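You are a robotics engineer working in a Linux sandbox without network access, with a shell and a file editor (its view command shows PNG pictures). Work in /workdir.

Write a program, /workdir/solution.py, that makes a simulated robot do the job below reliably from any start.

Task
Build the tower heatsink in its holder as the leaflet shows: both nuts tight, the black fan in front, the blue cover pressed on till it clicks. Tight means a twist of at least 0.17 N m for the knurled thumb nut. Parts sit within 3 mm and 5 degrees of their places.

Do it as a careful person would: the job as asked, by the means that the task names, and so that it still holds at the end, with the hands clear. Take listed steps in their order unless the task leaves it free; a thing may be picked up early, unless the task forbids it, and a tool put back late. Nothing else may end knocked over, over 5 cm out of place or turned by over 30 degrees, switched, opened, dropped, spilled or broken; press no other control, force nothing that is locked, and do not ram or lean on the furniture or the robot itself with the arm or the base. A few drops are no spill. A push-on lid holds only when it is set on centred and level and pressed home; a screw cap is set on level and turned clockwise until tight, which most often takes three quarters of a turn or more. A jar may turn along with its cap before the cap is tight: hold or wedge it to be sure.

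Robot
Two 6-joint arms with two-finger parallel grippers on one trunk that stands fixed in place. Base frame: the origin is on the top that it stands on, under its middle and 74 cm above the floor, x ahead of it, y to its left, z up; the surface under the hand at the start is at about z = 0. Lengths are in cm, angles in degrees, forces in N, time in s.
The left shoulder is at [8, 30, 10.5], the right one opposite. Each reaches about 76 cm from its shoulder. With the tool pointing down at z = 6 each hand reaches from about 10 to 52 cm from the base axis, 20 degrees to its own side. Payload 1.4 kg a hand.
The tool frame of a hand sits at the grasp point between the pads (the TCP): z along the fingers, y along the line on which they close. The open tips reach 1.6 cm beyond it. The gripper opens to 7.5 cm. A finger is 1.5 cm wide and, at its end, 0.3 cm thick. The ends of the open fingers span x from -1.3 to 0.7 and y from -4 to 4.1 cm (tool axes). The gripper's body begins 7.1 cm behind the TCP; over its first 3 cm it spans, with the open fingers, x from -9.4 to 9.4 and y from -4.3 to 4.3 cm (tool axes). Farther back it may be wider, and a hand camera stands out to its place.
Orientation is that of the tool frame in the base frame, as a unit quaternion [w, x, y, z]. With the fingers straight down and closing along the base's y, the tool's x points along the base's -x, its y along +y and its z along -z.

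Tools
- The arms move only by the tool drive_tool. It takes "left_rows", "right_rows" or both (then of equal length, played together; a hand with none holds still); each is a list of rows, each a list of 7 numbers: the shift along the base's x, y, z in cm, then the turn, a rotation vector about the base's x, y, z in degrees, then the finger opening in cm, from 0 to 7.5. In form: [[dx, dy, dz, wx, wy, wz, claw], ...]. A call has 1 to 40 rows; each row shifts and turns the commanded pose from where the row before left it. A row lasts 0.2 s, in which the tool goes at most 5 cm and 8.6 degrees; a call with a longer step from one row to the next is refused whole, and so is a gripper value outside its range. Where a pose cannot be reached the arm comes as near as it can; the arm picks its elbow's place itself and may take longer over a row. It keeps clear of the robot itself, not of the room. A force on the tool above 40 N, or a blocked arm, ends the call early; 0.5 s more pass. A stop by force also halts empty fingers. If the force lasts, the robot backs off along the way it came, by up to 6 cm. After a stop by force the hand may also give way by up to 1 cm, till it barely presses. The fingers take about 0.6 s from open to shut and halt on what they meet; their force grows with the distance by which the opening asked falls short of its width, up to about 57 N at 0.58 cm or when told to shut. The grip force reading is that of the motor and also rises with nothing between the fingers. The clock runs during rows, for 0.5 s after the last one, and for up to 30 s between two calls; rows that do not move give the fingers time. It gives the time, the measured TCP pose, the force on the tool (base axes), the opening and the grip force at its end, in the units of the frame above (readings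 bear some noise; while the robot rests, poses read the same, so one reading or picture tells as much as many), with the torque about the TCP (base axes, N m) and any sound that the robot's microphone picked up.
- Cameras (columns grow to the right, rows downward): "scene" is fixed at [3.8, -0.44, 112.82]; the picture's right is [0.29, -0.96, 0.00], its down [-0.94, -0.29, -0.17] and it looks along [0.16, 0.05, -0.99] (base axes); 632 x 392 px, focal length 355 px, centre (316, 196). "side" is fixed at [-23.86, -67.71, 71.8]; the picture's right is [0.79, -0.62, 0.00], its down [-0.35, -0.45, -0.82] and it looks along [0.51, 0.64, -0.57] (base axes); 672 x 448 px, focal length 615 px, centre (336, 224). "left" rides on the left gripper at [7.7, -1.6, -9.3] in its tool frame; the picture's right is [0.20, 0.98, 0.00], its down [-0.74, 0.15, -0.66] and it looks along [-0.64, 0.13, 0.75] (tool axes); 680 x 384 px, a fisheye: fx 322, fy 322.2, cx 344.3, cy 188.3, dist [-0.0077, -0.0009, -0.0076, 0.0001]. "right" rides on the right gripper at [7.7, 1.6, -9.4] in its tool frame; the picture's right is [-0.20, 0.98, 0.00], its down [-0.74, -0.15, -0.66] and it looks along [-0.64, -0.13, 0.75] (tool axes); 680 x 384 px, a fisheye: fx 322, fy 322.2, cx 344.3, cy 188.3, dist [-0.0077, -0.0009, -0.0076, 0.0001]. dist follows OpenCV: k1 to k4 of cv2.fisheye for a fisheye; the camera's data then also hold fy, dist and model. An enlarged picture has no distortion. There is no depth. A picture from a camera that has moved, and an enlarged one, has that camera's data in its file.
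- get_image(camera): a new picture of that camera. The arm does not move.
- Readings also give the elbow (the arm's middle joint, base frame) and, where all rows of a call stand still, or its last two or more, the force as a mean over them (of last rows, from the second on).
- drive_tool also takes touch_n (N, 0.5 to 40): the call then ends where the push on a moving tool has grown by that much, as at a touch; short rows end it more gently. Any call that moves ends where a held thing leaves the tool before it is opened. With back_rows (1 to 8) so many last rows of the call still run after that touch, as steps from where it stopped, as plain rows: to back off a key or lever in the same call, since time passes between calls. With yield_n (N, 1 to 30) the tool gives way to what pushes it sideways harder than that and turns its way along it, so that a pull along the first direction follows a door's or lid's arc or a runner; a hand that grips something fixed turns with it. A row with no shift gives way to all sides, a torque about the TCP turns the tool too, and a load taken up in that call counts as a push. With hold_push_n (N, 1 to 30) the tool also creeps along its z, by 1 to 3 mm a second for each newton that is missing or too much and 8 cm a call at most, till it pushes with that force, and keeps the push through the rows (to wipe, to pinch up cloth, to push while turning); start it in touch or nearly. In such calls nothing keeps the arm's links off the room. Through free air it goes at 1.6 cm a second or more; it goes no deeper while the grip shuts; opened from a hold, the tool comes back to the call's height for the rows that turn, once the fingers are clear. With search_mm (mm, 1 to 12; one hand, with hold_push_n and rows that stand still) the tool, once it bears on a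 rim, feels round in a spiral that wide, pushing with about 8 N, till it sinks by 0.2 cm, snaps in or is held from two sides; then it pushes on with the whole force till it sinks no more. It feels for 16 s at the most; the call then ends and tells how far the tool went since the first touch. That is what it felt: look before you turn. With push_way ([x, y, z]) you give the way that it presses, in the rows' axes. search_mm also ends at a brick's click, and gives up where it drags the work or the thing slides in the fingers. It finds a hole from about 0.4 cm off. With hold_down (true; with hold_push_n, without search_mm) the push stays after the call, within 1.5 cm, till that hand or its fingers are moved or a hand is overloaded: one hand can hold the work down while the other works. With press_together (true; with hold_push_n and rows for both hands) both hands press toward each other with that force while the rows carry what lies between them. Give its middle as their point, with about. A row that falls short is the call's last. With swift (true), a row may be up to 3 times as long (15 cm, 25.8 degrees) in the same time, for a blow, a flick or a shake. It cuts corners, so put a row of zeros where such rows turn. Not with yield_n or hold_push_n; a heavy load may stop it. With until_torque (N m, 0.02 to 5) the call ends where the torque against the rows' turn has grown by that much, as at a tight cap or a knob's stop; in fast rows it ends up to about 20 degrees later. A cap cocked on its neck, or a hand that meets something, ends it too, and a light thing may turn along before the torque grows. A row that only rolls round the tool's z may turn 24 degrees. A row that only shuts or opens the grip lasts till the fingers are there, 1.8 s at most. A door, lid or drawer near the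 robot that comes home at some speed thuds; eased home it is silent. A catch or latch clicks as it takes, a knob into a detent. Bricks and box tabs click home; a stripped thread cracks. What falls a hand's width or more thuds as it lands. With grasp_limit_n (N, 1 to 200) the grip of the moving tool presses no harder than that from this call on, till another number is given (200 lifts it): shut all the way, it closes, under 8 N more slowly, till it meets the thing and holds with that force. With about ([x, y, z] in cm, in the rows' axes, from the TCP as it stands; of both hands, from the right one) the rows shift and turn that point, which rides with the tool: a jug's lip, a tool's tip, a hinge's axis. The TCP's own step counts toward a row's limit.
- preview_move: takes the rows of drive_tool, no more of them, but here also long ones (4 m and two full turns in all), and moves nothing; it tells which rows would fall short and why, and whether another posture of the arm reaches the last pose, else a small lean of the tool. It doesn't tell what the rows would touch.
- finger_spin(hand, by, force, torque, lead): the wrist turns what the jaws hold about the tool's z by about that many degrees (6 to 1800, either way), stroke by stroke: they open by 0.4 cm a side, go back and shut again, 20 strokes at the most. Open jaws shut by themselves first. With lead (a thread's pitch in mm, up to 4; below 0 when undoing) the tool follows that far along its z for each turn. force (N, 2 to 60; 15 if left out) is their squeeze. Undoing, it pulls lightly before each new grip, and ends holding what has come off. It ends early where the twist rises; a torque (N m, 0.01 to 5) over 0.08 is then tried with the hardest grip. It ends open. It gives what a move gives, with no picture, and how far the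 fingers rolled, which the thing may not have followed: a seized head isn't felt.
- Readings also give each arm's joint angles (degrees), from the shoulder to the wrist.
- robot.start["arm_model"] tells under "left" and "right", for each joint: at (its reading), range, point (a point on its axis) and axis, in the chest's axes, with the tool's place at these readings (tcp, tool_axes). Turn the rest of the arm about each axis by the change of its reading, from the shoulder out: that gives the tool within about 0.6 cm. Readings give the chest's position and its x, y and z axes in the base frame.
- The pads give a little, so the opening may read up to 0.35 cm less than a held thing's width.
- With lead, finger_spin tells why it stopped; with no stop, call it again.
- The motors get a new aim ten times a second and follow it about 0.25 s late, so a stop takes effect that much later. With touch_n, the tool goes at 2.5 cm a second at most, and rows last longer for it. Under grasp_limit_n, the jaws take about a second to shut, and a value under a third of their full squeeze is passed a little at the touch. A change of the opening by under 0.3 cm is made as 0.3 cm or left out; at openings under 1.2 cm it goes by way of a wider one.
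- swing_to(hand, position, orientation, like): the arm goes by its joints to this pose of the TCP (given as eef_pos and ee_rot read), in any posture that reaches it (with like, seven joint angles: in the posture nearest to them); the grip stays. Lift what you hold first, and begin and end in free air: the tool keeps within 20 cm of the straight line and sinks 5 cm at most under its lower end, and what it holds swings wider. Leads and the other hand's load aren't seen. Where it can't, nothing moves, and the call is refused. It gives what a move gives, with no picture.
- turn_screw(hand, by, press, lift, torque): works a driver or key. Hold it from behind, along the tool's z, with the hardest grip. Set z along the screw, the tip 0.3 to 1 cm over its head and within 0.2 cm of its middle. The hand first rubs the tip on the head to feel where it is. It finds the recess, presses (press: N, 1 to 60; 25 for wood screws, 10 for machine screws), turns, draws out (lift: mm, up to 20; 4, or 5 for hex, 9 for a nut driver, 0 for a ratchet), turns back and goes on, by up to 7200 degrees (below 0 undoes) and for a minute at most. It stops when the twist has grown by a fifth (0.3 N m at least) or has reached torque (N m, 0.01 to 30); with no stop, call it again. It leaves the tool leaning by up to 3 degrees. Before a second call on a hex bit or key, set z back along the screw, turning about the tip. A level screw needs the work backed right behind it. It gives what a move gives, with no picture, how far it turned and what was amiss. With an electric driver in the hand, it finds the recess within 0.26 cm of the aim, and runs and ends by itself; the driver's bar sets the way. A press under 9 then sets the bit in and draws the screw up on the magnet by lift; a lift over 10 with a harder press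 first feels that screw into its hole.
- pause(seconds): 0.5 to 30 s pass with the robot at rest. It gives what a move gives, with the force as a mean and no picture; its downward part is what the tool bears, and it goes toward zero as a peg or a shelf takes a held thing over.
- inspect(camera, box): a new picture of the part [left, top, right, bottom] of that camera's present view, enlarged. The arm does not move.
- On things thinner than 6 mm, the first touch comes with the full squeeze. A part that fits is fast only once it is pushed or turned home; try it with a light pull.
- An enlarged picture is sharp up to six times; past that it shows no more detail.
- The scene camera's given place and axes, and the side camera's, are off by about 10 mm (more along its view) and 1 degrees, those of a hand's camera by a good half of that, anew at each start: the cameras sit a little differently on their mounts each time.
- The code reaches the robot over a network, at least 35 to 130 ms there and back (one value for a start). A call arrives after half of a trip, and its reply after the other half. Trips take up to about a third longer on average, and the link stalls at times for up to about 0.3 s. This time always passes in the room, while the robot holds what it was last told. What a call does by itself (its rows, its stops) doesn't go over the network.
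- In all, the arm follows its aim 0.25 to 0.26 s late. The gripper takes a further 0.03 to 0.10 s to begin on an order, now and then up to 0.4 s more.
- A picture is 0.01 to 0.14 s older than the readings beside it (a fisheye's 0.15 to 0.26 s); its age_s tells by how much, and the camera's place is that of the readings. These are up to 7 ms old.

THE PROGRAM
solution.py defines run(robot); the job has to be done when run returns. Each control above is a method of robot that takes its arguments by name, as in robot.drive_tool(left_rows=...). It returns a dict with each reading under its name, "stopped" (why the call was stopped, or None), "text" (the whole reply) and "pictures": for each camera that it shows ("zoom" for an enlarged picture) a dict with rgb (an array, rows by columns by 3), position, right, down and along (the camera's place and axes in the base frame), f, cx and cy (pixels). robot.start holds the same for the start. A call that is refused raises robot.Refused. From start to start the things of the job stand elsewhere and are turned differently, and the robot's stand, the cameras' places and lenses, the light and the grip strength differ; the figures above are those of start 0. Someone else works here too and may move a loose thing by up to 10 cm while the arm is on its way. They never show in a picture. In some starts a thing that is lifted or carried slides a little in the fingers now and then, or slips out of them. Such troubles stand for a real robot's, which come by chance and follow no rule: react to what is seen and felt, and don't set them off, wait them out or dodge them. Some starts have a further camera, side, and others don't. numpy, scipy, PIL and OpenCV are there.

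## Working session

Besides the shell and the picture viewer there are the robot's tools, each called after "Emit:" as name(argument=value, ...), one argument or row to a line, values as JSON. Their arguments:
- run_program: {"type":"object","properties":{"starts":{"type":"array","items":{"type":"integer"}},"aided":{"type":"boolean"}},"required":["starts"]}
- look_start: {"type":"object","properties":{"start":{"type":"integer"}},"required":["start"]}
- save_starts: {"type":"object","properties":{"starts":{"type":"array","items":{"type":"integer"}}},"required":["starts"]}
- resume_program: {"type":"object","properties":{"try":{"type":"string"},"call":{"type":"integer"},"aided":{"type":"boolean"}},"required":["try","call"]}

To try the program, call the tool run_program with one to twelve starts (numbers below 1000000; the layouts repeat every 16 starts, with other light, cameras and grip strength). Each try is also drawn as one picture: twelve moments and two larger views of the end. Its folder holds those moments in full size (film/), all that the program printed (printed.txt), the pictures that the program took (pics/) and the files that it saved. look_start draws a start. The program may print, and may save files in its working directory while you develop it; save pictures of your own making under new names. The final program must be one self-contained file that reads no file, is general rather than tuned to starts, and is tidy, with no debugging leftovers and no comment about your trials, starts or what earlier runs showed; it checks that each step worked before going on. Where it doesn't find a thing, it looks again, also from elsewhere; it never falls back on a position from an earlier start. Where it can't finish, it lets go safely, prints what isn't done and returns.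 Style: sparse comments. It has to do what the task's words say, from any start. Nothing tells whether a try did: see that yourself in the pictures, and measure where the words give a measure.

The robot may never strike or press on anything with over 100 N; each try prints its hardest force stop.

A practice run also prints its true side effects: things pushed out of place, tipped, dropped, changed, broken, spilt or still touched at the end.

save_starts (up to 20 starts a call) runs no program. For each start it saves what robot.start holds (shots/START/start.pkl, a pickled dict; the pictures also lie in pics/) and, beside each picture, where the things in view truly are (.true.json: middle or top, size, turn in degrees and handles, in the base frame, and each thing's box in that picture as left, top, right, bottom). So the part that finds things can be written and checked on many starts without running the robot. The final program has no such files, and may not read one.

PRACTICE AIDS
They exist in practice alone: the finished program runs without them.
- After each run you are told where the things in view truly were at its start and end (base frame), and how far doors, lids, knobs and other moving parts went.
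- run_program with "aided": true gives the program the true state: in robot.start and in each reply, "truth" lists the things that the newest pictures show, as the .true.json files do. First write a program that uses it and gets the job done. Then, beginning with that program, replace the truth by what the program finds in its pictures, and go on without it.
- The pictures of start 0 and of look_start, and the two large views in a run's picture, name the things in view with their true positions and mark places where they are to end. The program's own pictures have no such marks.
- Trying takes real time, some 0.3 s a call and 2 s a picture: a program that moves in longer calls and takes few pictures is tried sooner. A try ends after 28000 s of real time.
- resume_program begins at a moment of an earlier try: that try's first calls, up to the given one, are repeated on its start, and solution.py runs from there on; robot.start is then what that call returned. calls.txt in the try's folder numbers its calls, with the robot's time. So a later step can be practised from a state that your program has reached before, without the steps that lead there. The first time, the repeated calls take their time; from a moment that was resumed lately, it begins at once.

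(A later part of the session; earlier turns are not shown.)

```bash
cd /workdir; cat src/g_find.py src/h_bench.py
```

```text
# ---------------------------------------------------------------- finding things

# Colours as (log red/green, log blue/green).
HUES = dict(grey=(-0.03, 0), yellow=(0, -0.5), brown=(0.24, -0.35), copper=(0.5, -0.45), blue=(-0.5, 0.6))
ALIKE = dict(blue=["blue"], black=["black"], grey=["grey", "white"], white=["grey", "white"], copper=["copper", "gold"],
             gold=["copper", "gold", "yellow"])


class Kind:
    """How a thing looks: its shape, its colour, points that show this colour, and the turn after which it repeats."""

    def __init__(self, shape, colour, patch, period, count=1, least=0.5):
        self.shape, self.colour, self.count, self.least = SHAPES[shape], colour, count, least
        self.lay(np.eye(4), patch.reshape(-1, 3), period)

    def lay(self, rest, patch, period):
        self.rest, self.patch, self.period = rest, patch, period
        self.yaws = np.arange(0, period, 8) if period > 0 else np.arange(period, 1 - period, 3)
        self.doubt = ON_TABLE if len(self.yaws) > 1 else spread((3, 3, 0, 0, 0, 0.4))
        corners = carry(rest, self.shape.corners)
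        low, high = corners.min(0) - 0.5, corners.max(0) + 0.5
        ring = lattice((low[0], high[0]), (low[1], high[1]), (0, carry(rest, patch)[:, 2].max()), 7)
        ring = carry(inv(rest), ring[((ring == low) | (ring == high))[:, :2].any(1)])
        self.ring = ring[self.shape.distance(ring, 9) < 1.5]

    def fallen(self, turn):
        other, corners = copy.copy(self), carry(pose(turn=turn), self.shape.corners)
        shift = -np.r_[(corners.min(0) + corners.max(0))[:2] / 2, corners[:, 2].min()]
        other.lay(pose(shift, turn), self.patch - 0.4 * Z, 360)
        return other


FAN_BODY = lattice((-1.5, 0.4), (-3.5, 3.5), (0.5, 7.5), 4)
KINDS = {
    "holder": Kind("holder", "yellow", lattice((-5.5, 7), (-6.5, 6.5), PLATE, 7), -12),
    "leaflet": Kind("leaflet", "white", lattice(0, (-20, 20), (1, 18), 8) @ [X, Y, (0.5, 0, 1)], -6, least=0.35),
    "carton": Kind("carton", "gold", lattice((-16, 16), (-8, 8), 9, 7), -3, 2, least=0.15),
    "rack": Kind("rack", "black", lattice((-5.6, 5.6), (-4.7, 4.7), RACK_PLATE, 7), -12, least=0.42),
    "cover": Kind("cover", "blue", lattice((-2, 2), (-3.2, 3.2), 1.4), 180),
    "base": Kind("base", "copper", lattice((-2.3, 2.3), (-1.4, 1.4), 1.0), 180),
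    "nut": Kind("nut", "gold", lattice((-0.6, 0.6), (-0.6, 0.6), NUT_H, 4), 1, 2),
    "pack": Kind("pack", "grey", lattice((-2.2, 2.2), (-3.6, 3.6), PACK_H, 6), 180, 4),
    "bar": Kind("bar", "grey", lattice((-4.8, 4.8), (-1, 1), 0.9, 6), 180),
    "black fan": Kind("fan", "black", FAN_BODY, 360, least=0.42),
    "white fan": Kind("fan", "white", FAN_BODY, 360),
    "pipe": Kind("pipe", "copper", lattice(0, 0, (4.5, 11), 12)[:, None] + [LEG_Y * Y, -LEG_Y * Y], 0, 0),
}
ON_SIDE, ON_BACK, ON_FRONT, ON_HEAD = (90, 0, 0), (0, 90, 0), (0, -90, 0), (180, 0, 0)
FALLS = {"base": (ON_SIDE, (129, 0, 0)), "pipe": (ON_BACK,), "bar": (ON_SIDE, ON_HEAD), "nut": (ON_SIDE, ON_HEAD),
         "pack": (ON_SIDE, ON_BACK), "cover": (ON_SIDE, ON_BACK, ON_HEAD),
         "black fan": (ON_FRONT, ON_BACK, ON_HEAD), "white fan": (ON_FRONT, ON_BACK, ON_HEAD)}
# The ways in which a part can rest on the table; the further back, the more it takes to stand it up.
RESTS = {name: [KINDS[name]] * (name != "pipe") + [KINDS[name].fallen(turn) for turn in turns]
         for name, turns in FALLS.items()}


def chroma(rgb):
    logs = np.log(cv2.GaussianBlur(rgb.astype(np.float32), (0, 0), 1) + 10)
    return logs[..., ::2] - logs[..., 1:2]


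def table_hue(view):
    values = view.sample(chroma(view.rgb), view.project(lattice((10, 45), (-35, 35), 0, 60)))
    counts, a, b = np.histogram2d(*values.T, 30, [(-2, 1), (-2, 1)])
    i, j = np.unravel_index(counts.argmax(), counts.shape)
    return np.median(values[norm(values - (a[i], b[j])) < 0.25], 0)


def paint(view, colour, table):
    """For each pixel, whether it has the colour."""
    if not view.paints:
        nearest = norm(chroma(view.rgb)[:, :, None] - np.float32([table, *HUES.values()])).argmin(2)
        maps = {name: nearest == k for k, name in enumerate(("table", *HUES))}
        green = view.rgb[..., 1]
        level = np.median(green[maps["table"]]) if maps["table"].mean() > 0.03 else 130
        maps["black"] = (maps["grey"] | (green < 0.22 * level)) & (green < 0.55 * level)
        maps["white"] = maps["grey"] & (green > 0.6 * level)
        maps["copper"] |= maps["brown"] | (view.rgb.min(2) > 215) & (green > 245)
        maps["gold"] = maps["yellow"] | maps["copper"]
        view.paints = {name: (m & view.rgb.any(2)).astype(np.float32) for name, m in maps.items()}
    return view.paints[colour]


def from_above(views, low, high, grain=0.11):
    """Joins views from one camera into one that looks straight down on a part of the table."""
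    eye = views[0].camera.T[:3, 3]
    x, y = np.meshgrid(*(np.arange(b - grain / 2, a, -grain) for a, b in zip(low, high)), indexing="ij")
    rgb, best = np.zeros(x.shape + (3,), np.float32), np.zeros(x.shape)
    for view in views:
        u = view.project(np.dstack([x, y, 0 * x]))
        inside, colours = view.inside(u, 1), view.sample(view.rgb, u).astype(np.float32)
        shared = inside & (best > 0)
        if shared.sum() > 500:
            colours *= np.median((rgb[shared] + 1) / (colours[shared] + 1), 0)
        merit = inside * (np.minimum(u, view.size - u).min(-1) + 1) * view.f[0] ** 4
        rgb[merit > best] = colours[merit > best]
        best = np.maximum(best, merit)
    cy, cx = (np.array(high) - eye[:2]) / grain
    return View(dict(rgb=np.clip(rgb, 0, 255).astype(np.uint8), position=eye, right=-Y, down=-X, along=-Z,
                     f=eye[2] / grain, cx=cx, cy=cy))


def showing(view, P, others):
    """Which of these points the view shows."""
    eye, seen = view.camera.T[:3, 3], view.inside(view.project(P))
    for shape, T in [(b.shape, b.T) for b in others] + [(s, view.camera.T @ T) for s, T in view.screens]:
        seen &= ~shape.hides(carry(inv(T), eye), carry(inv(T), P))
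    return seen


def likeness(view, kind, T, shifts, table, blur=1, others=()):
    """How well colour and edges match a thing at pose T, for each shift."""
    body, colours = Body(kind.shape, T), paint(view, kind.colour, table)
    trace = Trace(view, body, others)
    patch, ring = carry(T, kind.patch), carry(T, kind.ring)
    eye = carry(inv(T), view.camera.T[:3, 3])
    ring = ring[showing(view, ring, others) & ~kind.shape.hides(eye, eye + 1.5 * (kind.ring - eye), 0.15)]
    patch = patch[showing(view, patch, others)]
    if min(len(trace.P), len(patch), len(ring)) < 6:
        return np.zeros(len(shifts)), np.zeros(len(shifts))
    inner, outer = (view.sample(colours, view.project(P + shifts[:, None])).mean(1) for P in (patch, ring))
    some = slice(None, None, len(trace.P) // 120 + 1)
    c = view.contrast(view.project(trace.world[some] + shifts[:, None]), trace.normal[some], blur)
    return inner - outer, (c ** 2 / (c ** 2 + 20 ** 2)) @ trace.weight[some] / trace.weight[some].sum()


def disc(radius, step):
    span = np.arange(-(radius // step), radius // step + 1) * step
    return np.array([(a, b, 0) for a in span for b in span if a * a + b * b <= radius ** 2])


def hunt(view, kind, T, radius, table, yaws=None, others=()):
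    """Bodies that stand within radius of T and match the picture, with their scores; the best first."""
    middle = (T @ inv(kind.rest))[:3, 3]
    pixels = view.pixels(middle)
    step = max(2.5 / pixels, radius / 11)
    shifts, blur = disc(radius, step), int(np.clip(0.5 * step * pixels, 1, 6))
    yaws = kind.yaws if yaws is None else np.array(yaws)
    poses = [swivelled(T, middle, yaw * Z) for yaw in yaws]
    scores = np.array([sum(likeness(view, kind, turned, shifts, table, blur, others)) for turned in poses])
    found, best = [], scores.max()
    while len(found) < 4 and scores.max() > max(0.5, best - 0.25):
        k, i = np.unravel_index(scores.argmax(), scores.shape)
        scores[np.ix_(abs(wrap(yaws - yaws[k], max(kind.period, 180))) < 20, norm(shifts - shifts[i]) < 1 + step)] = 0
        found.append(Body(kind.shape, pose(shifts[i]) @ poses[k], kind.doubt))
    doubt, view.camera.doubt = view.camera.doubt, None
    for body in found:
        fit([view], [body], 1.5 * step + 0.15, others)
        body.kind = kind
        body.score = rating([view], body, table, others)
    view.camera.doubt = doubt
    return sorted(found, key=lambda b: -b.score)


def rating(views, body, table, others):
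    colour = np.mean([likeness(view, body.kind, body.T, np.zeros((1, 3)), table, 1, others)[0][0] for view in views])
    return np.sqrt(max(colour, 0) * agreement(views, body, others))


def search(view, kinds, low, high, table, known=(), count=1, beneath=()):
    """The best matches of a thing between two corners of the table; of the known things it may lie on those beneath."""
    kind, rivals = kinds[0], [b for b in known if b not in beneath]
    middle, size = carry(kind.rest, kind.patch.mean(0)), np.sort(np.ptp(kind.patch, axis=0))[1:]
    x, y = np.meshgrid(*(np.arange(a, b, 0.3) for a, b in zip(low, high)), indexing="ij")
    P = np.dstack([x, y, 0 * x + middle[2]])
    colours = view.sample(paint(view, kind.colour, table), view.project(P))
    eye = view.camera.T[:3, 3]
    for body in rivals:
        rays = eye + 1.3 * (P[colours > 0] - eye)
        colours[colours > 0] *= ~body.shape.hides(carry(inv(body.T), eye), carry(inv(body.T), rays), 0.3)
    core, rim = (cv2.GaussianBlur(colours, (0, 0), k * np.sqrt(size.prod())) for k in (0.85, 2.5))
    heat, found, radius = core - rim, [], 0.35 * size.max() + 1.2
    for _ in range(count + 9):
        at = np.unravel_index(heat.argmax(), heat.shape)
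        if heat[at] < (0.1 if kind.count else 0.04) or sum(b.score > kind.least + 0.15 for b in found) >= count:
            break
        heat[np.hypot(x - x[at], y - y[at]) < radius] = 0
        T = flat(x[at] - middle[0] * (kind.period < 0), y[at])
        T[2, 3] = PLATE * any(b.gaps(carry(T, [[0.4 * Z]]), np.zeros(1)) < 0 for b in beneath)
        found += [b for k in kinds for b in hunt(view, k, T @ k.rest, radius, table, others=known)[:1]
                  if not known or showing(view, carry(b.T, k.patch), known).mean() > 0.45]
        found.sort(key=lambda b: -b.score)
        found = [b for k, b in enumerate(found) if not any(overlap(b, c) for c in [*found[:k], *rivals])]
    return [b for b in found[:count] if b.score > kind.least]


def overlap(a, b):
    return any((p.shape.distance(carry(inv(p.T) @ q.T, 0.8 * q.shape.skin + [0, 0, 0.05]), 1) < 0).any()
               for p, q in ((a, b), (b, a)))

# ---------------------------------------------------------------- the bench and what stands on it

PARKED = np.r_[-90.0, FOLDED, 90, 0]
BENCH = (3, -70), (74, 58)
FIXTURES = ("holder", "leaflet", "carton", "rack")
SURE = 0.1
SEEN_FROM_AFAR, LEANING = spread((0.6, 0.6, 0, 0, 0, 2)), spread((0.5, 0.5, 0.7, 7, 7, 4))


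def make_robot_stand():
    s = Shape(2.0)
    s.rod((0, 0, 0), (0, 0, 3.3), 5.3)
    s.rod((0, 0, 3), (0, 0, 8), 3.8)
    s.rod((0, 0, 5), (-16, 0, 58), 2.6)
    for side in SIDES:
        s.box((2.3, 9.5), (side * 20, side * 40), (0, 1.2))
        s.rod((6, side * 30, 0), (6, side * 30, 14), 5.5)
    return s.done()


class Bench:
    """Knows where things are, and finds them again."""

    def __init__(self, robot):
        self.robot = robot
        self.top = Body(make_block((-60, 90), (-90, 90), (-9, -0.5)), np.eye(4))
        self.things, self.built, self.walls = [], [], [self.top]
        self.stand = Body(make_robot_stand(), np.eye(4))
        self.arms = self.left, self.right = [Arm(robot, side, self.obstacles) for side in ("left", "right")]
        self.left.other, self.right.other = self.right, self.left
        self.scene_fix, self.table = np.eye(4), None

    def obstacles(self):
        return [*self.things, *self.built, *self.walls, self.stand]

    def named(self, name):
        return [b for b in self.things if b.name == name]

    def add(self, name, body, doubt=SEEN_FROM_AFAR):
        body.name, body.kind = name, getattr(body, "kind", KINDS[name])
        body.expect(body.T, doubt)
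        self.things.append(body)
        return body

    def park(self, arm):
        """Tells whether the arm had to move."""
        out = norm(arm.q - PARKED) > 10
        if out:
            arm.swing(PARKED)
        return out

    def overview(self, low=BENCH[0], high=BENCH[1]):
        wide = View(self.robot.get_image(camera="scene")["pictures"]["scene"])
        views = [wide]
        spans = [np.linspace(a, b, 2 * int((b - a) / 45 + 1) + 1)[1::2] for a, b in zip(low, high)]
        for x, y in itertools.product(*spans):
            middle = carry(inv(self.scene_fix), (x, y, 0))
            half = np.minimum(wide.pixels(middle) * 26 * wide.size / wide.size[1], wide.size / 2)
            u = np.clip(wide.project(middle), half, wide.size - half)
            box = [int(v) for v in (*(u - half), *(u + half))]
            views.append(View(self.robot.inspect(camera="scene", box=box)["pictures"]["zoom"]))
        view = from_above(views, np.subtract(low, 6), np.add(high, 6))
        view.camera.expect(self.scene_fix @ view.told)
        return view

    def survey(self):
        for arm in self.arms:
            arm.line(tool_at(arm.T[:3, 3] + [-1, 0, 8], yaw_of(arm.T @ tool_at((0, 0, 0))), 22), 2)
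            folded = np.r_[arm.q[0], PARKED[1:]]
            if arm.follow(np.vstack([arm.between(arm.aim, folded, 3.8), arm.between(folded, PARKED, 3.8)])):
                raise Trouble(f"the {arm.side} arm can't get out of the view")
        view = self.overview()
        self.table = table_hue(view)
        for name, kind in KINDS.items():
            for body in search(view, [kind], *BENCH, self.table, self.things, kind.count) if kind.count else ():
                note('survey', name, body.score)
                if name in FIXTURES or body.score > kind.least + SURE:
                    self.add(name, body, ON_TABLE)
        if not (self.named("holder") and self.named("rack")):
            raise Trouble("the holder or the rack isn't in sight")
        view.camera.expect(view.told, spread((0.3, 0.3, 2, 0.7, 0.7, 0.1)))
        fit([view], self.things, 0.5)
        self.scene_fix = view.camera.T @ inv(view.told)
        for body in self.things:
            body.expect(body.T, SEEN_FROM_AFAR)
        (self.holder,) = self.named("holder")
        self.holder.expect(self.holder.T)
        self.things.remove(self.holder)
        self.built.append(self.holder)
        back = flat(self.holder.T[0, 3], 0)
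        self.walls += [Body(make_block(x, (-90, 90), z), back) for x, z in (((34.5, 60), (0, 90)), ((19, 60), (39, 90)))]
        for rack in self.named("rack"):
            for x in (-RACK_PITCH, 0, RACK_PITCH):
                self.add("pipe", Body(SHAPES["pipe"], rack.T @ pose((x, 0, RACK_PLATE))))

    def viewpoints(self, arm, target, distance, yaws, pitches, lowest=15):
        """Tool poses from which the arm's camera looks at a point, with their postures and how free these are."""
        bearing = np.degrees(np.arctan2(*(target - arm.chain.points[0])[1::-1]))
        T = np.array([tool_at(target, bearing + yaw, pitch) for yaw in yaws for pitch in pitches])
        T = T @ pose(-arm.mount[:3, 3] - distance * arm.mount[:3, 2])
        T[:, 2, 3] = np.maximum(T[:, 2, 3], lowest)
        q, room = arm.solve(T)
        free = np.minimum(arm.clearance(q), room / 2)
        return T[free > 2.5], q[free > 2.5]

    def calibrate(self, arm):
        """Teaches an arm its errors from views of the holder that differ as much as they can."""
        mounted, good, target = arm.fit_mount(), 0, carry(self.holder.T, (0, 0, 1))
        q = np.vstack([self.viewpoints(arm, target, far, range(-60, 61, 15), range(-15, 40, 10))[1] for far in (22, 30)])
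        apart = np.full(len(q), np.inf)
        for k in range(min(len(q), 10)):
            goal = q[apart.argmax() if k else norm(q - q.mean(0)).argmin()]
            apart = np.minimum(apart, norm(q - goal))
            arm.swing(goal)
            mounted = mounted or arm.fit_mount()
            good += mounted and self.fix(arm, arm.look()) > 0.3
            if good == 5:
                return
        if good < 3:
            raise Trouble(f"the {arm.side} camera doesn't make out the holder")

    def fix(self, arm, views):
        """Places a hand's camera by the holder and what is built in it; returns the agreement."""
        camera = views[0].camera
        A = lever(self.holder.T[:3, 3] - camera.T[:3, 3])[:3]
        blur = np.sqrt(np.trace(A @ camera.doubt @ A.T))
        if blur > 0.45:
            found = hunt(views[0], KINDS["holder"], self.holder.T, 2 * blur + 1, self.table)
            if not found:
                snap('nofix', views, self.built)
                return 0.0
            camera.T = self.holder.T @ inv(found[0].T) @ camera.T
            fit(views, self.built, 1.0, self.things)
        fit(views, self.built, 0.3, self.things)
        share = agreement(views, self.holder, self.built + self.things)
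        note('fix', arm.side, blur, share, gap(camera.T, camera.prior))
        snap('fix', views, self.built)
        if share > 0.3:
            arm.learn(camera)
            self.stand.T = pose([*self.right.errors[9:11], 0])
        return share

    def find(self, name):
        """Looks for one more thing of a kind: from above, then all over the bench with the hands' cameras."""
        kind, known = KINDS[name], self.things + self.built
        beneath = [b for b in known if KINDS[b.name].colour not in ALIKE[kind.colour]]

        def views():
            yield self.overview(), *BENCH
            if any([self.park(arm) for arm in self.arms]):
                yield self.overview(), *BENCH
            for arm, rows in ((self.right, (-35, -15)), (self.left, (25, 5))):
                for point in [np.array([x, y, 0]) for y in rows for x in (52, 33, 14)]:
                    q = self.viewpoints(arm, point, 30, range(-45, 46, 15), range(-20, 41, 10))[1]
                    if len(q):
                        self.park(arm.other)
                        arm.swing(q[norm(q - q.mean(0)).argmin()])
                        yield arm.look()[0], point[:2] - 16, point[:2] + 16

        found = []
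        for view, low, high in views():
            found += search(view, RESTS[name], low, high, self.table, known, 1, beneath)
            note('find', name, *[(b.score, b.T[:2, 3]) for b in found])
            if found and found[-1].score > kind.least + SURE:
                break
        if not found:
            raise Lost(f"the {name} is nowhere to be seen")
        body = self.add(name, max(found, key=lambda b: b.score))
        self.examine(body)
        return body

    def find_again(self, body):
        self.things.remove(body)
        found = self.find(body.name)
        self.things[self.things.index(found)] = body
        vars(body).update(vars(found))

    def around(self, body, reach=22):
        return [b for b in self.things + self.built if b is not body and norm(b.T[:3, 3] - body.T[:3, 3]) < reach]

    def examine(self, body):
        """Looks closely, from two sides, at how a part lies that may have fallen over or may lean on something."""
        middle, others, views, found = body.middle(), self.around(body), [], []
        arm, T, q = max(((a, *self.viewpoints(a, middle, 22, range(-90, 91, 15), range(-30, 31, 10)))
                         for a in self.arms), key=lambda v: len(v[1]))
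        if not len(q):
            return
        eyes = (T @ arm.mount)[:, :3, 3]
        first = eyes[:, 2].argmax()
        self.park(arm.other)
        for k in (first, abs(norm(eyes - eyes[first]) - 16).argmin()):
            arm.swing(q[k])
            views += arm.look()
        views[0].camera.doubt = None
        floor = carry(body.T, body.shape.corners)[:, 2].min()
        for kind in RESTS[body.name]:
            T = flat(*middle[:2], floor if floor < 1 else 0) @ kind.rest
            for best in hunt(views[0], kind, T, 1.5 + 0.2 * norm(body.shape.high - body.shape.low), self.table, None, others)[:2]:
                for yaw in range(0, kind.period, 90) or (0,):
                    guess = copy.copy(best)
                    guess.expect(swivelled(best.T, best.middle(), yaw * Z), kind.doubt)
                    found += [self.try_out(views, guess, others)]
        for guess in sorted(found, key=lambda b: -b.score)[:3]:
            guess = copy.copy(guess)
            A = lever(guess.T[:3, 3] - guess.middle())
            guess.expect(guess.T, A @ LEANING @ A.T)
            found += [self.try_out(views, guess, others, widely=True)]
        best = max(found, key=lambda b: b.score, default=None)
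        note('examine', body.name, *['%d:%.2f' % (RESTS[body.name].index(b.kind), b.score) for b in sorted(found, key=lambda b: -b.score)[:8]])
        if best and best.score > 0.35:
            body.kind = best.kind
            body.expect(best.T, SEEN_FROM_AFAR)
        snap('examine', views, [body], others)

    def try_out(self, views, guess, others, widely=False):
        for view in views:
            view.camera.T = view.camera.prior
        if widely:
            fit_widely(views, guess, guess, others, 0.5)
        else:
            fit(views, [guess], 0.5, others)
        guess.score = rating(views, guess, self.table, others) - 0.04 * widely
        return guess

    def study(self, arm, body):
        """Measures a loose thing from where the hand stands; tells whether it is there."""
        views, kind, others = arm.look(), body.kind, self.around(body)
        turns = len(kind.yaws) > 1
        found = hunt(views[0], kind, body.T, 1.6, self.table, (-8, 0, 8) if turns else None, others)[:1]
        score = found[0].score if found else 0
        if kind.count and score < 0.7:
            found = [b for b in hunt(views[0], kind, body.T, 11, self.table, None, others)
                     if b.score > max(score + 0.05, 0.5) and not any(overlap(b, c) for c in others)] or found
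        note('study', body.name, score, *[x for b in found for x in (b.score, gap(b.T, body.T))])
        coloured = found and found[0].score > 0.42
        if coloured and norm(gap(found[0].T, body.T) * [1, 1, 1, 0, 0, 0.2]) > 2:
            body.expect(found[0].T, kind.doubt)
        elif not turns:
            body.expect(body.T, kind.doubt / 25)
        if coloured:
            body.T = found[0].T
        fit(views, [body], 0.3, others)
        # In glare the colour may be missing, but then the lines have to agree all the better.
        if not coloured and agreement(views, body, others) < 0.6:
            body.T = body.prior
            snap('lost', views, [body], others)
            return False
        snap('study', views, [body], others)
        arm.learn(views[0].camera)
        seen = arm.T @ arm.mount @ inv(views[0].camera.T) @ body.T
        body.expect(nudge(body.prior, gap(seen, body.prior) * [1, 1, 0, 0, 0, 1]), SEEN_FROM_AFAR)
        return True
```

```bash
cd /workdir; cat src/i_hands.py
```

```text
# ---------------------------------------------------------------- taking and setting down

FIRM, SLID = (0.12, 0.07, 0.12, 0.6, 0.8, 0.7), (0.3, 0.12, 0.3, 2, 5, 2)
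# How far a part may move in its place.
PLAY = {"base": (0.04, 0.04, 0.01, 0.1, 0.1, 0.6), "pipe": (0.03, 0.03, 0.02, 0.5, 0.8, 0.4),
        "bar": (0.06, 0.06, 0.02, 0.3, 0.2, 0.8), "nut": (0.06, 0.06, 0.05, 1, 1, 1),
        "pack": (0.08, 0.08, 0.04, 0.3, 0.3, 0.7), "black fan": (0.1, 0.1, 0.05, 0.5, 0.5, 1),
        "white fan": (0.1, 0.1, 0.05, 0.5, 0.5, 1), "cover": (0.1, 0.1, 0.1, 1, 1, 1)}


class Grasp:
    """Where the finger tips go in a part's frame, how wide the part is there, and how the fingers come to it."""

    def __init__(self, tips, yaw, pitch, width, opening, come, merit=1.0):
        T = tool_at((0, 0, 0), yaw, pitch)
        corners = carry(T, [(FINGER[0, k], 0, TIP) for k in (1, 2)])
        self.T = pose(tips - np.r_[corners[:, :2].mean(0), corners[:, 2].min()]) @ T
        self.before = pose(come) @ self.T
        self.yaw, self.pitch, self.width, self.opening, self.merit = yaw, pitch, width, opening, merit
        self.span, self.shut = (0, 0), self

    def moved(self, T):
        other = copy.copy(self)
        other.T, other.before = T @ self.T, T @ self.before
        return other

    def askew(self, angle):
        """This grasp with the hand turned against the part, which comes into line as the fingers shut."""
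        other = self.moved(swivelled(np.eye(4), self.T[:3, 3], angle * Z))
        other.opening, other.merit = min(self.opening + 0.05 * abs(angle), OPEN), self.merit * (0.7 - 0.01 * abs(angle))
        return other


def leaning(tips, yaw, pitches, width, opening, come, merit=1.0):
    """Grasps that differ in pitch; the first is the best."""
    return [Grasp(tips, yaw, pitch, width, opening, come, merit - 0.005 * abs(pitch - pitches[0])) for pitch in pitches]


def any_lean(tips, yaw, width, opening, height, merit=1.0):
    return leaning(tips, yaw, (20, *range(-20, 20, 5), *range(25, 51, 5)), width, opening, height * Z, merit)


def shifted(tips, way, *details):
    """Grasps at the middle of two faces, and less good ones to both sides of it."""
    return [g for k in (0, -1, 1) for g in any_lean(np.add(tips, k * way), *details, 1 - 0.3 * abs(k))]


CARRYING = {
    "base": shifted((0, 0, 0.2), 1.5 * X, 0, 3.58, 5.4, 2.5) + any_lean((0, 0, 0.5), 90, 5.2, 5.9, 3.4, 0.8),
    "bar": shifted((0, 0, 0.2), 3 * X, 0, 2.8, 4.6, 2.6) + any_lean((0, 0, 0.95), 90, 4.4, 6, 2, 0.7),
    "nut": any_lean((0, 0, 0.2), 0, 2 * NUT_R, 3.8, 2.2),
    "pack": shifted((0, 0, 0.3), 2 * Y, 90, 5.2, 7, 2.7),
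    "cover": shifted((0, 0, 0.2), 1.8 * Y, 90, 4.8, 6.6, 2.3),
}
CARRYING["black fan"] = CARRYING["white fan"] = [
    g for yaw in (90, -90) for g in shifted((-0.6, 0, 5.6), 1.8 * Y, yaw, 2.51, 4.4, 3.5)]
ASKEW = {name: [g.askew(side * angle) for g in grasps for side in SIDES for angle in (10, 20, 30, 40)
                if g.width / np.cos(np.radians(angle)) + 3 * np.tan(np.radians(angle)) < 7.2]
         for name, grasps in CARRYING.items() if name != "nut"}


def when_lying(turn, tips, yaw, width, opening, pitches=range(-40, 51, 5)):
    """Grasps from above for a part that lies turned; the tips' place is given in the part's frame."""
    grasps = [Grasp((0, 0, 0), yaw + back, pitch, width, opening, Z).moved(pose(tips, np.negative(turn)))
              for back in (0, 180) for pitch in pitches]
    for grasp in grasps:
        grasp.before, grasp.shut = grasp.T @ pose(-2.5 * Z), grasp
    return grasps


def from_below(grasp, slant):
    """A grasp for a fan on its rails: one finger slides under its edge at a slant, the other one comes down on it."""
    under = grasp.T[:3, 3] + TIP * grasp.T[:3, 2] + grasp.opening / 2 * X
    other = grasp.moved(pose((1.3 - under[0]) * X) @ swivelled(np.eye(4), under, slant * np.cross(grasp.T[:3, 2], X)))
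    other.before, other.merit = pose(-3 * grasp.T[:3, 2]) @ other.T, 1.2 - 0.01 * slant
    return other


FAN_ENDS = [g for turn, z in (((0, 0, 0), 6.7), (ON_HEAD, 1.3))
            for g in when_lying(turn, (-0.55, 0, z), 90, 2.51, 4.4, range(-30, 31, 15))]
RIGHTING = {
    "base": when_lying(ON_SIDE, (0.75, 0.3, 0.55), 0, 1.1, 2.6, (-15, 0, 15)),
    "pipe": when_lying(ON_BACK, (PIPE_R, 0, 4), 0, 2 * (LEG_Y + PIPE_R), OPEN),
    "bar": when_lying(ON_SIDE, (0, -0.2, 0.9), 0, 1.8, 3.4) + when_lying(ON_HEAD, (3.3, 0, 1.2), 0, 2.8, 4.6),
    "nut": when_lying(ON_SIDE, (0, -0.3, 0.62), 0, NUT_H, 2.8, (0,)) + when_lying(ON_HEAD, (0, 0, 1.05), 0, 2 * NUT_R, 3.8),
    "pack": when_lying(ON_SIDE, (0, 2.2, 1), 90, 5.2, 7) + when_lying(ON_BACK, (-1, 0, 1), 90, PACK_H, 3.6),
    "cover": when_lying(ON_SIDE, (0, 1.8, 0.7), 90, 4.8, 6.6) + when_lying(ON_BACK, (-0.8, 0, 0.7), 90, 1.4, 3)
    + when_lying(ON_HEAD, (0, 2.4, 1.15), 90, 4.8, 6.6),
}
RIGHTING["black fan"] = RIGHTING["white fan"] = [
    *(g for side in SIDES for g in when_lying(ON_FRONT, (0.9, side * 4.19, 5.5), 0, 0.58, 2)),
    *FAN_ENDS, *(from_below(g, slant) for g in FAN_ENDS for slant in (20, 30))]
LIFT = {name: 5 if name == "pipe" else 3.5 for name in PLAY}


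def turns_of(body):
    period = KINDS[body.name].period
    return [flat(0, 0, 0, yaw) for yaw in np.arange(0, 360, 18 if period == 1 else period or 360)]


def headroom(T, opening):
    """How high the lowest point of a hand is at each of these poses."""
    balls = hand_balls(round(opening, 1), 0)
    return (carry(T, balls[:, :3])[..., 2] - balls[:, 3]).min(-1)


def releases(body, rest, grasp):
    """Poses in which a part can be let go so that it comes to this rest, each with its pose after that."""
    found = []
    for T in rest.rest @ turns_of(body):
        lean, corners = unit((T @ grasp.T)[:3, 2] * [1, 1, 0]), carry(T, body.shape.corners)
        balance = np.degrees(np.arctan2((corners @ lean).max(), corners[:, 2].max() / 2))
        for angle in np.arange(0, max(balance - 20, 1), 5):
            tilted = pose(turn=angle * np.cross(Z, lean)) @ T
            part, hand = carry(tilted, body.shape.corners)[:, 2].min(), headroom(tilted @ grasp.T, grasp.opening) + 0.05
            if hand - 0.01 * angle > part - 0.03 * angle:
                found.append((angle, raised(tilted, -min(part, hand - 0.01 * angle)), T))
    found.sort(key=lambda f: f[0])
    return [f[1:] for f in found if f[0] in (found[0][0], 15 * (found[0][0] > 0) + found[0][0])][:2]


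class Hands(Bench):
    def freedom(self, arm, body, places, grasps):
        """For each place of a body and each grasp: above 0 where the arm can come to it and lift it."""
        T, before = (np.reshape([[place @ getattr(g, key) for g in grasps] for place in places], (-1, 4, 4))
                     for key in ("T", "before"))
        q, free = np.zeros((len(T), 6)), np.zeros(len(T))
        openings = np.tile([g.opening for g in grasps], len(places))
        for opening in set(openings):
            ok = openings == opening
            free[ok] = headroom(T[ok], opening) > -0.1
            for poses in (T, before, raised(T, LIFT[body.name])):
                ok &= free > 0
                if ok.any():
                    q[ok], room = arm.solve(poses[ok], None if poses is T else q[ok])
                    free[ok] = np.minimum(free[ok], (room - ROOM) / 12)
                ok &= free > 0
                if ok.any():
                    free[ok] = np.minimum(free[ok], arm.clearance(q[ok], opening, [body, self.top], other=False) - 0.25)
        return np.maximum(free.reshape(len(places), -1), 0) * [g.merit for g in grasps]

    def options(self, arm, body, grasps):
        """Ways to take a body where it stands, as (freedom, arm, grasp, pose of the body); the best first."""
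        places = [body.T @ turn for turn in turns_of(body)]
        free = self.freedom(arm, body, places, grasps)
        return sorted(((free[i, k], arm, grasps[k], places[i]) for i, k in np.argwhere(free)), key=lambda o: -o[0])

    def spots(self, body, rest, away):
        """Free places on the table that lie at least so far away from the holder, the handier ones first."""
        P = lattice((14, 44), (-42, 30), 0.3, 23)
        P = P[(norm(P - self.holder.T[:3, 3]) > away) & (norm((P - body.middle())[:, :2]) > 2.5)]
        size = norm(carry(rest, body.shape.frame)[:, :2]).max()
        room = np.min([b.shape.distance(carry(inv(b.T), P), 12) for b in self.obstacles()
                       if b not in (body, self.top)], 0) - size
        order = np.argsort(norm(P - (24, -2, 0)) - 4 * np.minimum(room, 4))
        return P[order][room[order] > 1.2] * [1, 1, 0]

    def best_spot(self, body, carrier, grasp, release, rest, arm, grasps, away):
        """Where a carrier can best leave a body for the arm to take it, with the merit of that place."""
        best, turns = (0, None), turns_of(body)[::3 if body.name == "nut" else 1]
        for k, some in enumerate(np.array_split(self.spots(body, rest, away)[:96], 12)):
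            places = np.reshape([flat(*p, yaw) for p in some for yaw in range(0, 360, 30)], (-1, 4, 4))
            free = self.freedom(carrier, body, places @ release, [grasp])[:, 0] / grasp.merit
            places, free = places[free > 0], free[free > 0]
            if len(places):
                then = np.max([self.freedom(arm, body, places @ rest @ turn, grasps).max(1) for turn in turns], 0)
                merit = np.minimum(then, free + 0.2) + free / (20 + k)
                best = max(best, (merit.max(), places[merit.argmax()]), key=lambda b: b[0])
            if best[0] > 0.6:
                break
        return best

    def relay(self, body, arm, grasps, away=0):
        """Moves a body to where the arm can take it with one of the grasps, or at least to a handier place or rest."""
        rests, upright = RESTS[body.name], body.kind is KINDS[body.name]
        choice = CARRYING.get(body.name, grasps) if upright else RIGHTING[body.name]
        ways = [o for a in self.arms for o in self.options(a, body, choice)]
        if upright and max([o[0] for o in ways], default=0) < 0.3:
            ways += [o for a in self.arms for o in self.options(a, body, ASKEW.get(body.name, choice))]
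        ways.sort(key=lambda o: -o[0])
        for k, rest in enumerate(rests[:1 if upright else rests.index(body.kind) + 1]):
            onward = [g for g in RIGHTING[body.name] if any(releases(body, r, g.shut) for r in rests[:k])]
            tried, plans = set(), []
            for free, carrier, grasp, place in ways:
                sort = carrier, grasp.yaw, grasp.pitch // 20
                for release, T in releases(body, rest, grasp.shut) if len(tried) < 5 and sort not in tried else ():
                    tried.add(sort)
                    taker = (carrier, onward) if onward else (arm, grasps)
                    merit, spot = self.best_spot(body, carrier, grasp.shut, release, T, *taker, away)
                    plans += [(merit * free, carrier, grasp, place, spot @ release, spot @ T)] if merit else []
                if plans and max(p[0] for p in plans) > 0.4 * free:
                    break
            if plans:
                merit, carrier, grasp, place, release, T = max(plans, key=lambda p: p[0])
                note('relay', body.name, carrier.side, merit, k, release[:3, 3], turn_of(release), grasp is grasp.shut, grasp.yaw, grasp.pitch)
                if self.pick(carrier, body, grasp, place):
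                    body.kind, body.home = rest, (release, T)
                    self.set_down(carrier, release, T)
                    if not upright:
                        self.examine(body)
                return
        raise Trouble(f"no hand can take the {body.name}")

    def set_down(self, arm, release, T):
        """Lets the held body go at one pose, from which it comes to rest at the other."""
        level = np.allclose(release, T, atol=0.01)
        arm.go(raised(release, 2.5) @ inv(arm.grip), 0.3)
        self.lower(arm, release, beyond=1.0 * level, within=0.8)
        body = self.let_go(arm)
        self.add(body.name, body).expect(nudge(T, gap(body.T, release) * [1, 1, 0, 0, 0, 1]), SEEN_FROM_AFAR)
        if level:
            self.study(arm, body)

    def fetch(self, body, arm, grasps):
        misses = 0
        for _ in range(12):
            ways = self.options(arm, body, grasps) if body.kind is KINDS[body.name] or body.name == "pipe" else []
            if not ways or misses >= 2 and body.name != "pipe":
                self.relay(body, arm, grasps)
                misses = 0
            elif self.pick(arm, body, *ways[0][2:]):
                return
            else:
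                misses += 1
        raise Lost(f"the {body.name} can't be taken")

    def back_off(self, arm, T):
        """A pose behind T from which the camera has a wider view of what the hand would hold at T."""
        back = -(T @ arm.mount)[:3, 2]
        poses = np.array([pose(a * back + b * Z) @ T for a, b in ((7, 3), (5, 4), (3, 5), (2, 3), (0, 3), (0, 0))])
        q, room = arm.solve(poses)
        return poses[np.minimum(np.minimum(arm.clearance(q), room - ROOM), 2).argmax()]

    def pick(self, arm, body, grasp, place):
        """Tells whether the body hangs in the fingers."""
        body.expect(place, body.doubt)
        self.park(arm.other)
        arm.go(self.back_off(arm, place @ grasp.before), 1)
        arm.jaws(grasp.opening)
        for step in range(4):
            place = body.T
            if step:
                arm.go(place @ grasp.before, 0.2)
            if not self.study(arm, body):
                if step:
                    arm.go(self.back_off(arm, place @ grasp.before), 1)
                if not (step and self.study(arm, body)):
                    self.find_again(body)
                return False
            if self.freedom(arm, body, [body.T], [grasp]).max() == 0:
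                return False
            if step and norm(gap(body.T, place)[:3]) < 0.5:
                break
        if not self.take(arm, body, grasp):
            return False
        self.things.remove(body)
        body.home = body.T, body.T
        arm.line(raised(body.T @ grasp.T, LIFT[body.name]), 0.8)
        self.check_grip(arm, arm.look())
        if body.kind is RESTS[body.name][0] and grasp is grasp.shut and norm(gap(arm.grip, inv(grasp.T))[:3]) > 0.6:
            self.set_down(arm, *body.home)
        return arm.held is body

    def take(self, arm, body, grasp):
        T = body.T @ grasp.T
        arm.settle(body.T @ grasp.before, 0.15)
        arm.line(T, 0.5, touch_n=12)
        arm.settle(T, 0.2, 2)
        note('grasp miss', gap(T, arm.T))
        arm.jaws(0)
        note('width', arm.opening, grasp.width)
        if not max(grasp.width - 0.6, 0.2) < arm.opening < grasp.width + (0.25 if grasp is grasp.shut else 1.6):
            arm.jaws(grasp.opening)
            arm.line(body.T @ grasp.before)
            return False
        arm.held, arm.grasp, arm.grip = body, grasp.shut, inv(grasp.shut.T) @ grasp.T @ inv(arm.T) @ body.T
        arm.grip[1, 3] = inv(grasp.shut.T)[1, 3]
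        arm.first_grip = arm.grip
        return True

    def check_grip(self, arm, views):
        """Measures how the held body sits in the fingers."""
        body, camera, others = arm.held, views[0].camera, self.around(arm.held)
        tool = camera.T @ inv(arm.mount)
        doubt, camera.doubt = camera.doubt, None
        body.expect(tool @ arm.first_grip, spread(FIRM, tool) * (4 if body.name == "pipe" else 1))
        fit(views, [body], 0.2, others)
        firm, arm.grip = agreement(views, body, others), inv(tool) @ body.T
        body.expect(raised(tool @ arm.first_grip, -0.3), spread(SLID, tool) + spread((0, 0, 0.7, 0, 0, 0)))
        slid = fit_widely(views, body, body, others)
        note('grip', body.name, firm, gap(arm.grip, arm.first_grip), slid, gap(inv(tool) @ body.T, arm.first_grip))
        if slid > max(firm + 0.08, 0.3):
            note('SLID')
            arm.grip = arm.first_grip = inv(tool) @ body.T
        camera.doubt, body.T = doubt, tool @ arm.grip
        snap('grip', views, [body], others)
        for view in views:
            view.screens = [*view.screens[:1], (body.shape, inv(camera.T) @ body.T)]

    def sight(self, arm, focus):
        views = arm.look()
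        arm.zoom(views, focus)
        self.check_grip(arm, views)
        return self.fix(arm, views)

    def bring_watcher(self, arm, target):
        found = [self.viewpoints(arm.other, target, far, range(-45, 46, 15), range(0, 61, 10)) for far in (21, 25)]
        T, q = (np.concatenate(part) for part in zip(*found))
        if not len(q):
            raise Trouble(f"the {arm.other.side} camera finds no place to watch from")
        aim = (T @ arm.other.mount)[:, :3, 2]
        best = norm(aim - unit([0.6, -1, -0.35])).argmin()
        note('watchers', len(q), aim[best])
        arm.other.jaws(OPEN)
        arm.other.swing(q[best])

    def watch(self, arm, focus):
        """Measures with the other hand's camera where the held body is."""
        views, body = arm.other.look(), arm.held
        arm.other.zoom(views, focus)
        camera = views[0].camera
        for view in views:
            view.screens = [*view.screens, (make_fingers(round(arm.opening, 1)), inv(camera.T) @ arm.T)]
        body.expect(arm.load, spread((0.25, 0.25, 0.25, 1, 1, 1)))
        self.things.append(body)
        self.fix(arm.other, views)
        self.things.remove(body)
        doubt, camera.doubt = camera.doubt, None
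        fit_widely(views[1:], body, body, self.built)
        camera.doubt = doubt
        fit(views, [*self.built, body], 0.1, self.things)
        share = agreement(views, body, self.built)
        note('watch', share, gap(body.T, body.prior), np.sqrt(np.diag(body.rest)))
        snap('watch', views, [*self.built, body])
        arm.grip = inv(arm.T) @ body.T
        return share

    def align(self, arm, goal, height, focus, within=0.1):
        """Brings the held body over its goal, by sight; goal gives a pose by the newest measures."""
        for _ in range(3):
            arm.settle(raised(goal(), height) @ inv(arm.grip), within, 3)
            share = self.sight(arm, focus)
            miss = gap(raised(goal(), height), arm.load)
            note('align', share, miss, truly(self, arm.held))
            if max(norm(miss[:2]), norm(miss[3:]) / 8) < within + 0.15:
                break

    def feed(self, arm, goal, mouth, focus):
        """Feels the held body past the rim that it meets at the height mouth over its goal."""
        for _ in range(4):
            self.align(arm, goal, mouth + 0.5, focus)
            T, shift = goal(), np.array([0, 0, mouth - 0.5])
            arm.alight(raised(T, mouth + 0.2), 0.08)
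            for k in range(9):
                arm.line(pose(shift) @ T @ inv(arm.grip), 0.15)
                miss = gap(arm.load, T)
                note('feed', shift, miss - [0, 0, mouth, 0, 0, 0], arm.force)
                if miss[2] < mouth - 0.22:
                    return
                probe = 0.07 * np.sqrt(k) * np.array([np.cos(2.4 * k), np.sin(2.4 * k)])
                shift[:2] = np.clip(shift[:2] + probe - miss[:2], -0.6, 0.6)
            arm.line(raised(T, mouth + 0.5) @ inv(arm.grip), 0.3)
        raise Trouble(f"the {arm.held.name} doesn't go in")

    def lower(self, arm, T, force=8, beyond=0.4, within=0.3):
        """Lowers the held body till it bears on its place."""
        for k in range(5):
            stopped = arm.line(raised(T, -beyond) @ inv(arm.grip), 0.3, touch_n=force + 2 * k)
            miss = gap(arm.load, T)
            note('lower', bool(stopped), miss, arm.force)
            if miss[2] < within + 0.2 * k:
                return
            arm.line(raised(T, miss[2] + 0.3) @ inv(arm.grip), 0.3)
            self.check_grip(arm, arm.look())
            arm.settle(raised(T, gap(arm.load, T)[2]) @ inv(arm.grip), 0.07, 2)
        raise Trouble(f"the {arm.held.name} sticks on its way down")

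    def let_go(self, arm):
        body, grasp = arm.held, arm.grasp
        body.expect(arm.load)
        arm.held = None
        arm.jaws(grasp.opening)
        arm.line(body.T @ grasp.before @ inv(grasp.T) @ inv(body.T) @ arm.T, 0.8)
        return body

    def seated(self, arm, body, T):
        """Looks whether a part that was let go in the holder is in its place; else it is left as it was seen."""
        views = arm.look()
        body.expect(T, spread((0.2, 0.2, 0.3, 2, 2, 2)))
        arm.zoom(views, body.corners())
        fit(views, [*self.built, body], 0.3, self.things)
        near, close = agreement(views, body, self.built), body.T
        views[0].camera.doubt = None
        body.expect(raised(T, 0.4), spread((0.35, 0.35, 0.7, 5, 5, 4)))
        body.score = fit_widely(views, body, body, self.built)
        if body.score < near + 0.06:
            body.score, body.T = near, close
        miss = gap(body.T, T)
        note('seated', body.name, near, body.score, miss, truly(self, body))
        snap('seated', views, [*self.built, body])
        least = 0.45 if body.name == "pipe" else 0.33
        return body.score > least and norm(miss[:2]) < 0.36 and abs(miss[2]) < 0.27 and norm(miss[3:]) < 5
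```

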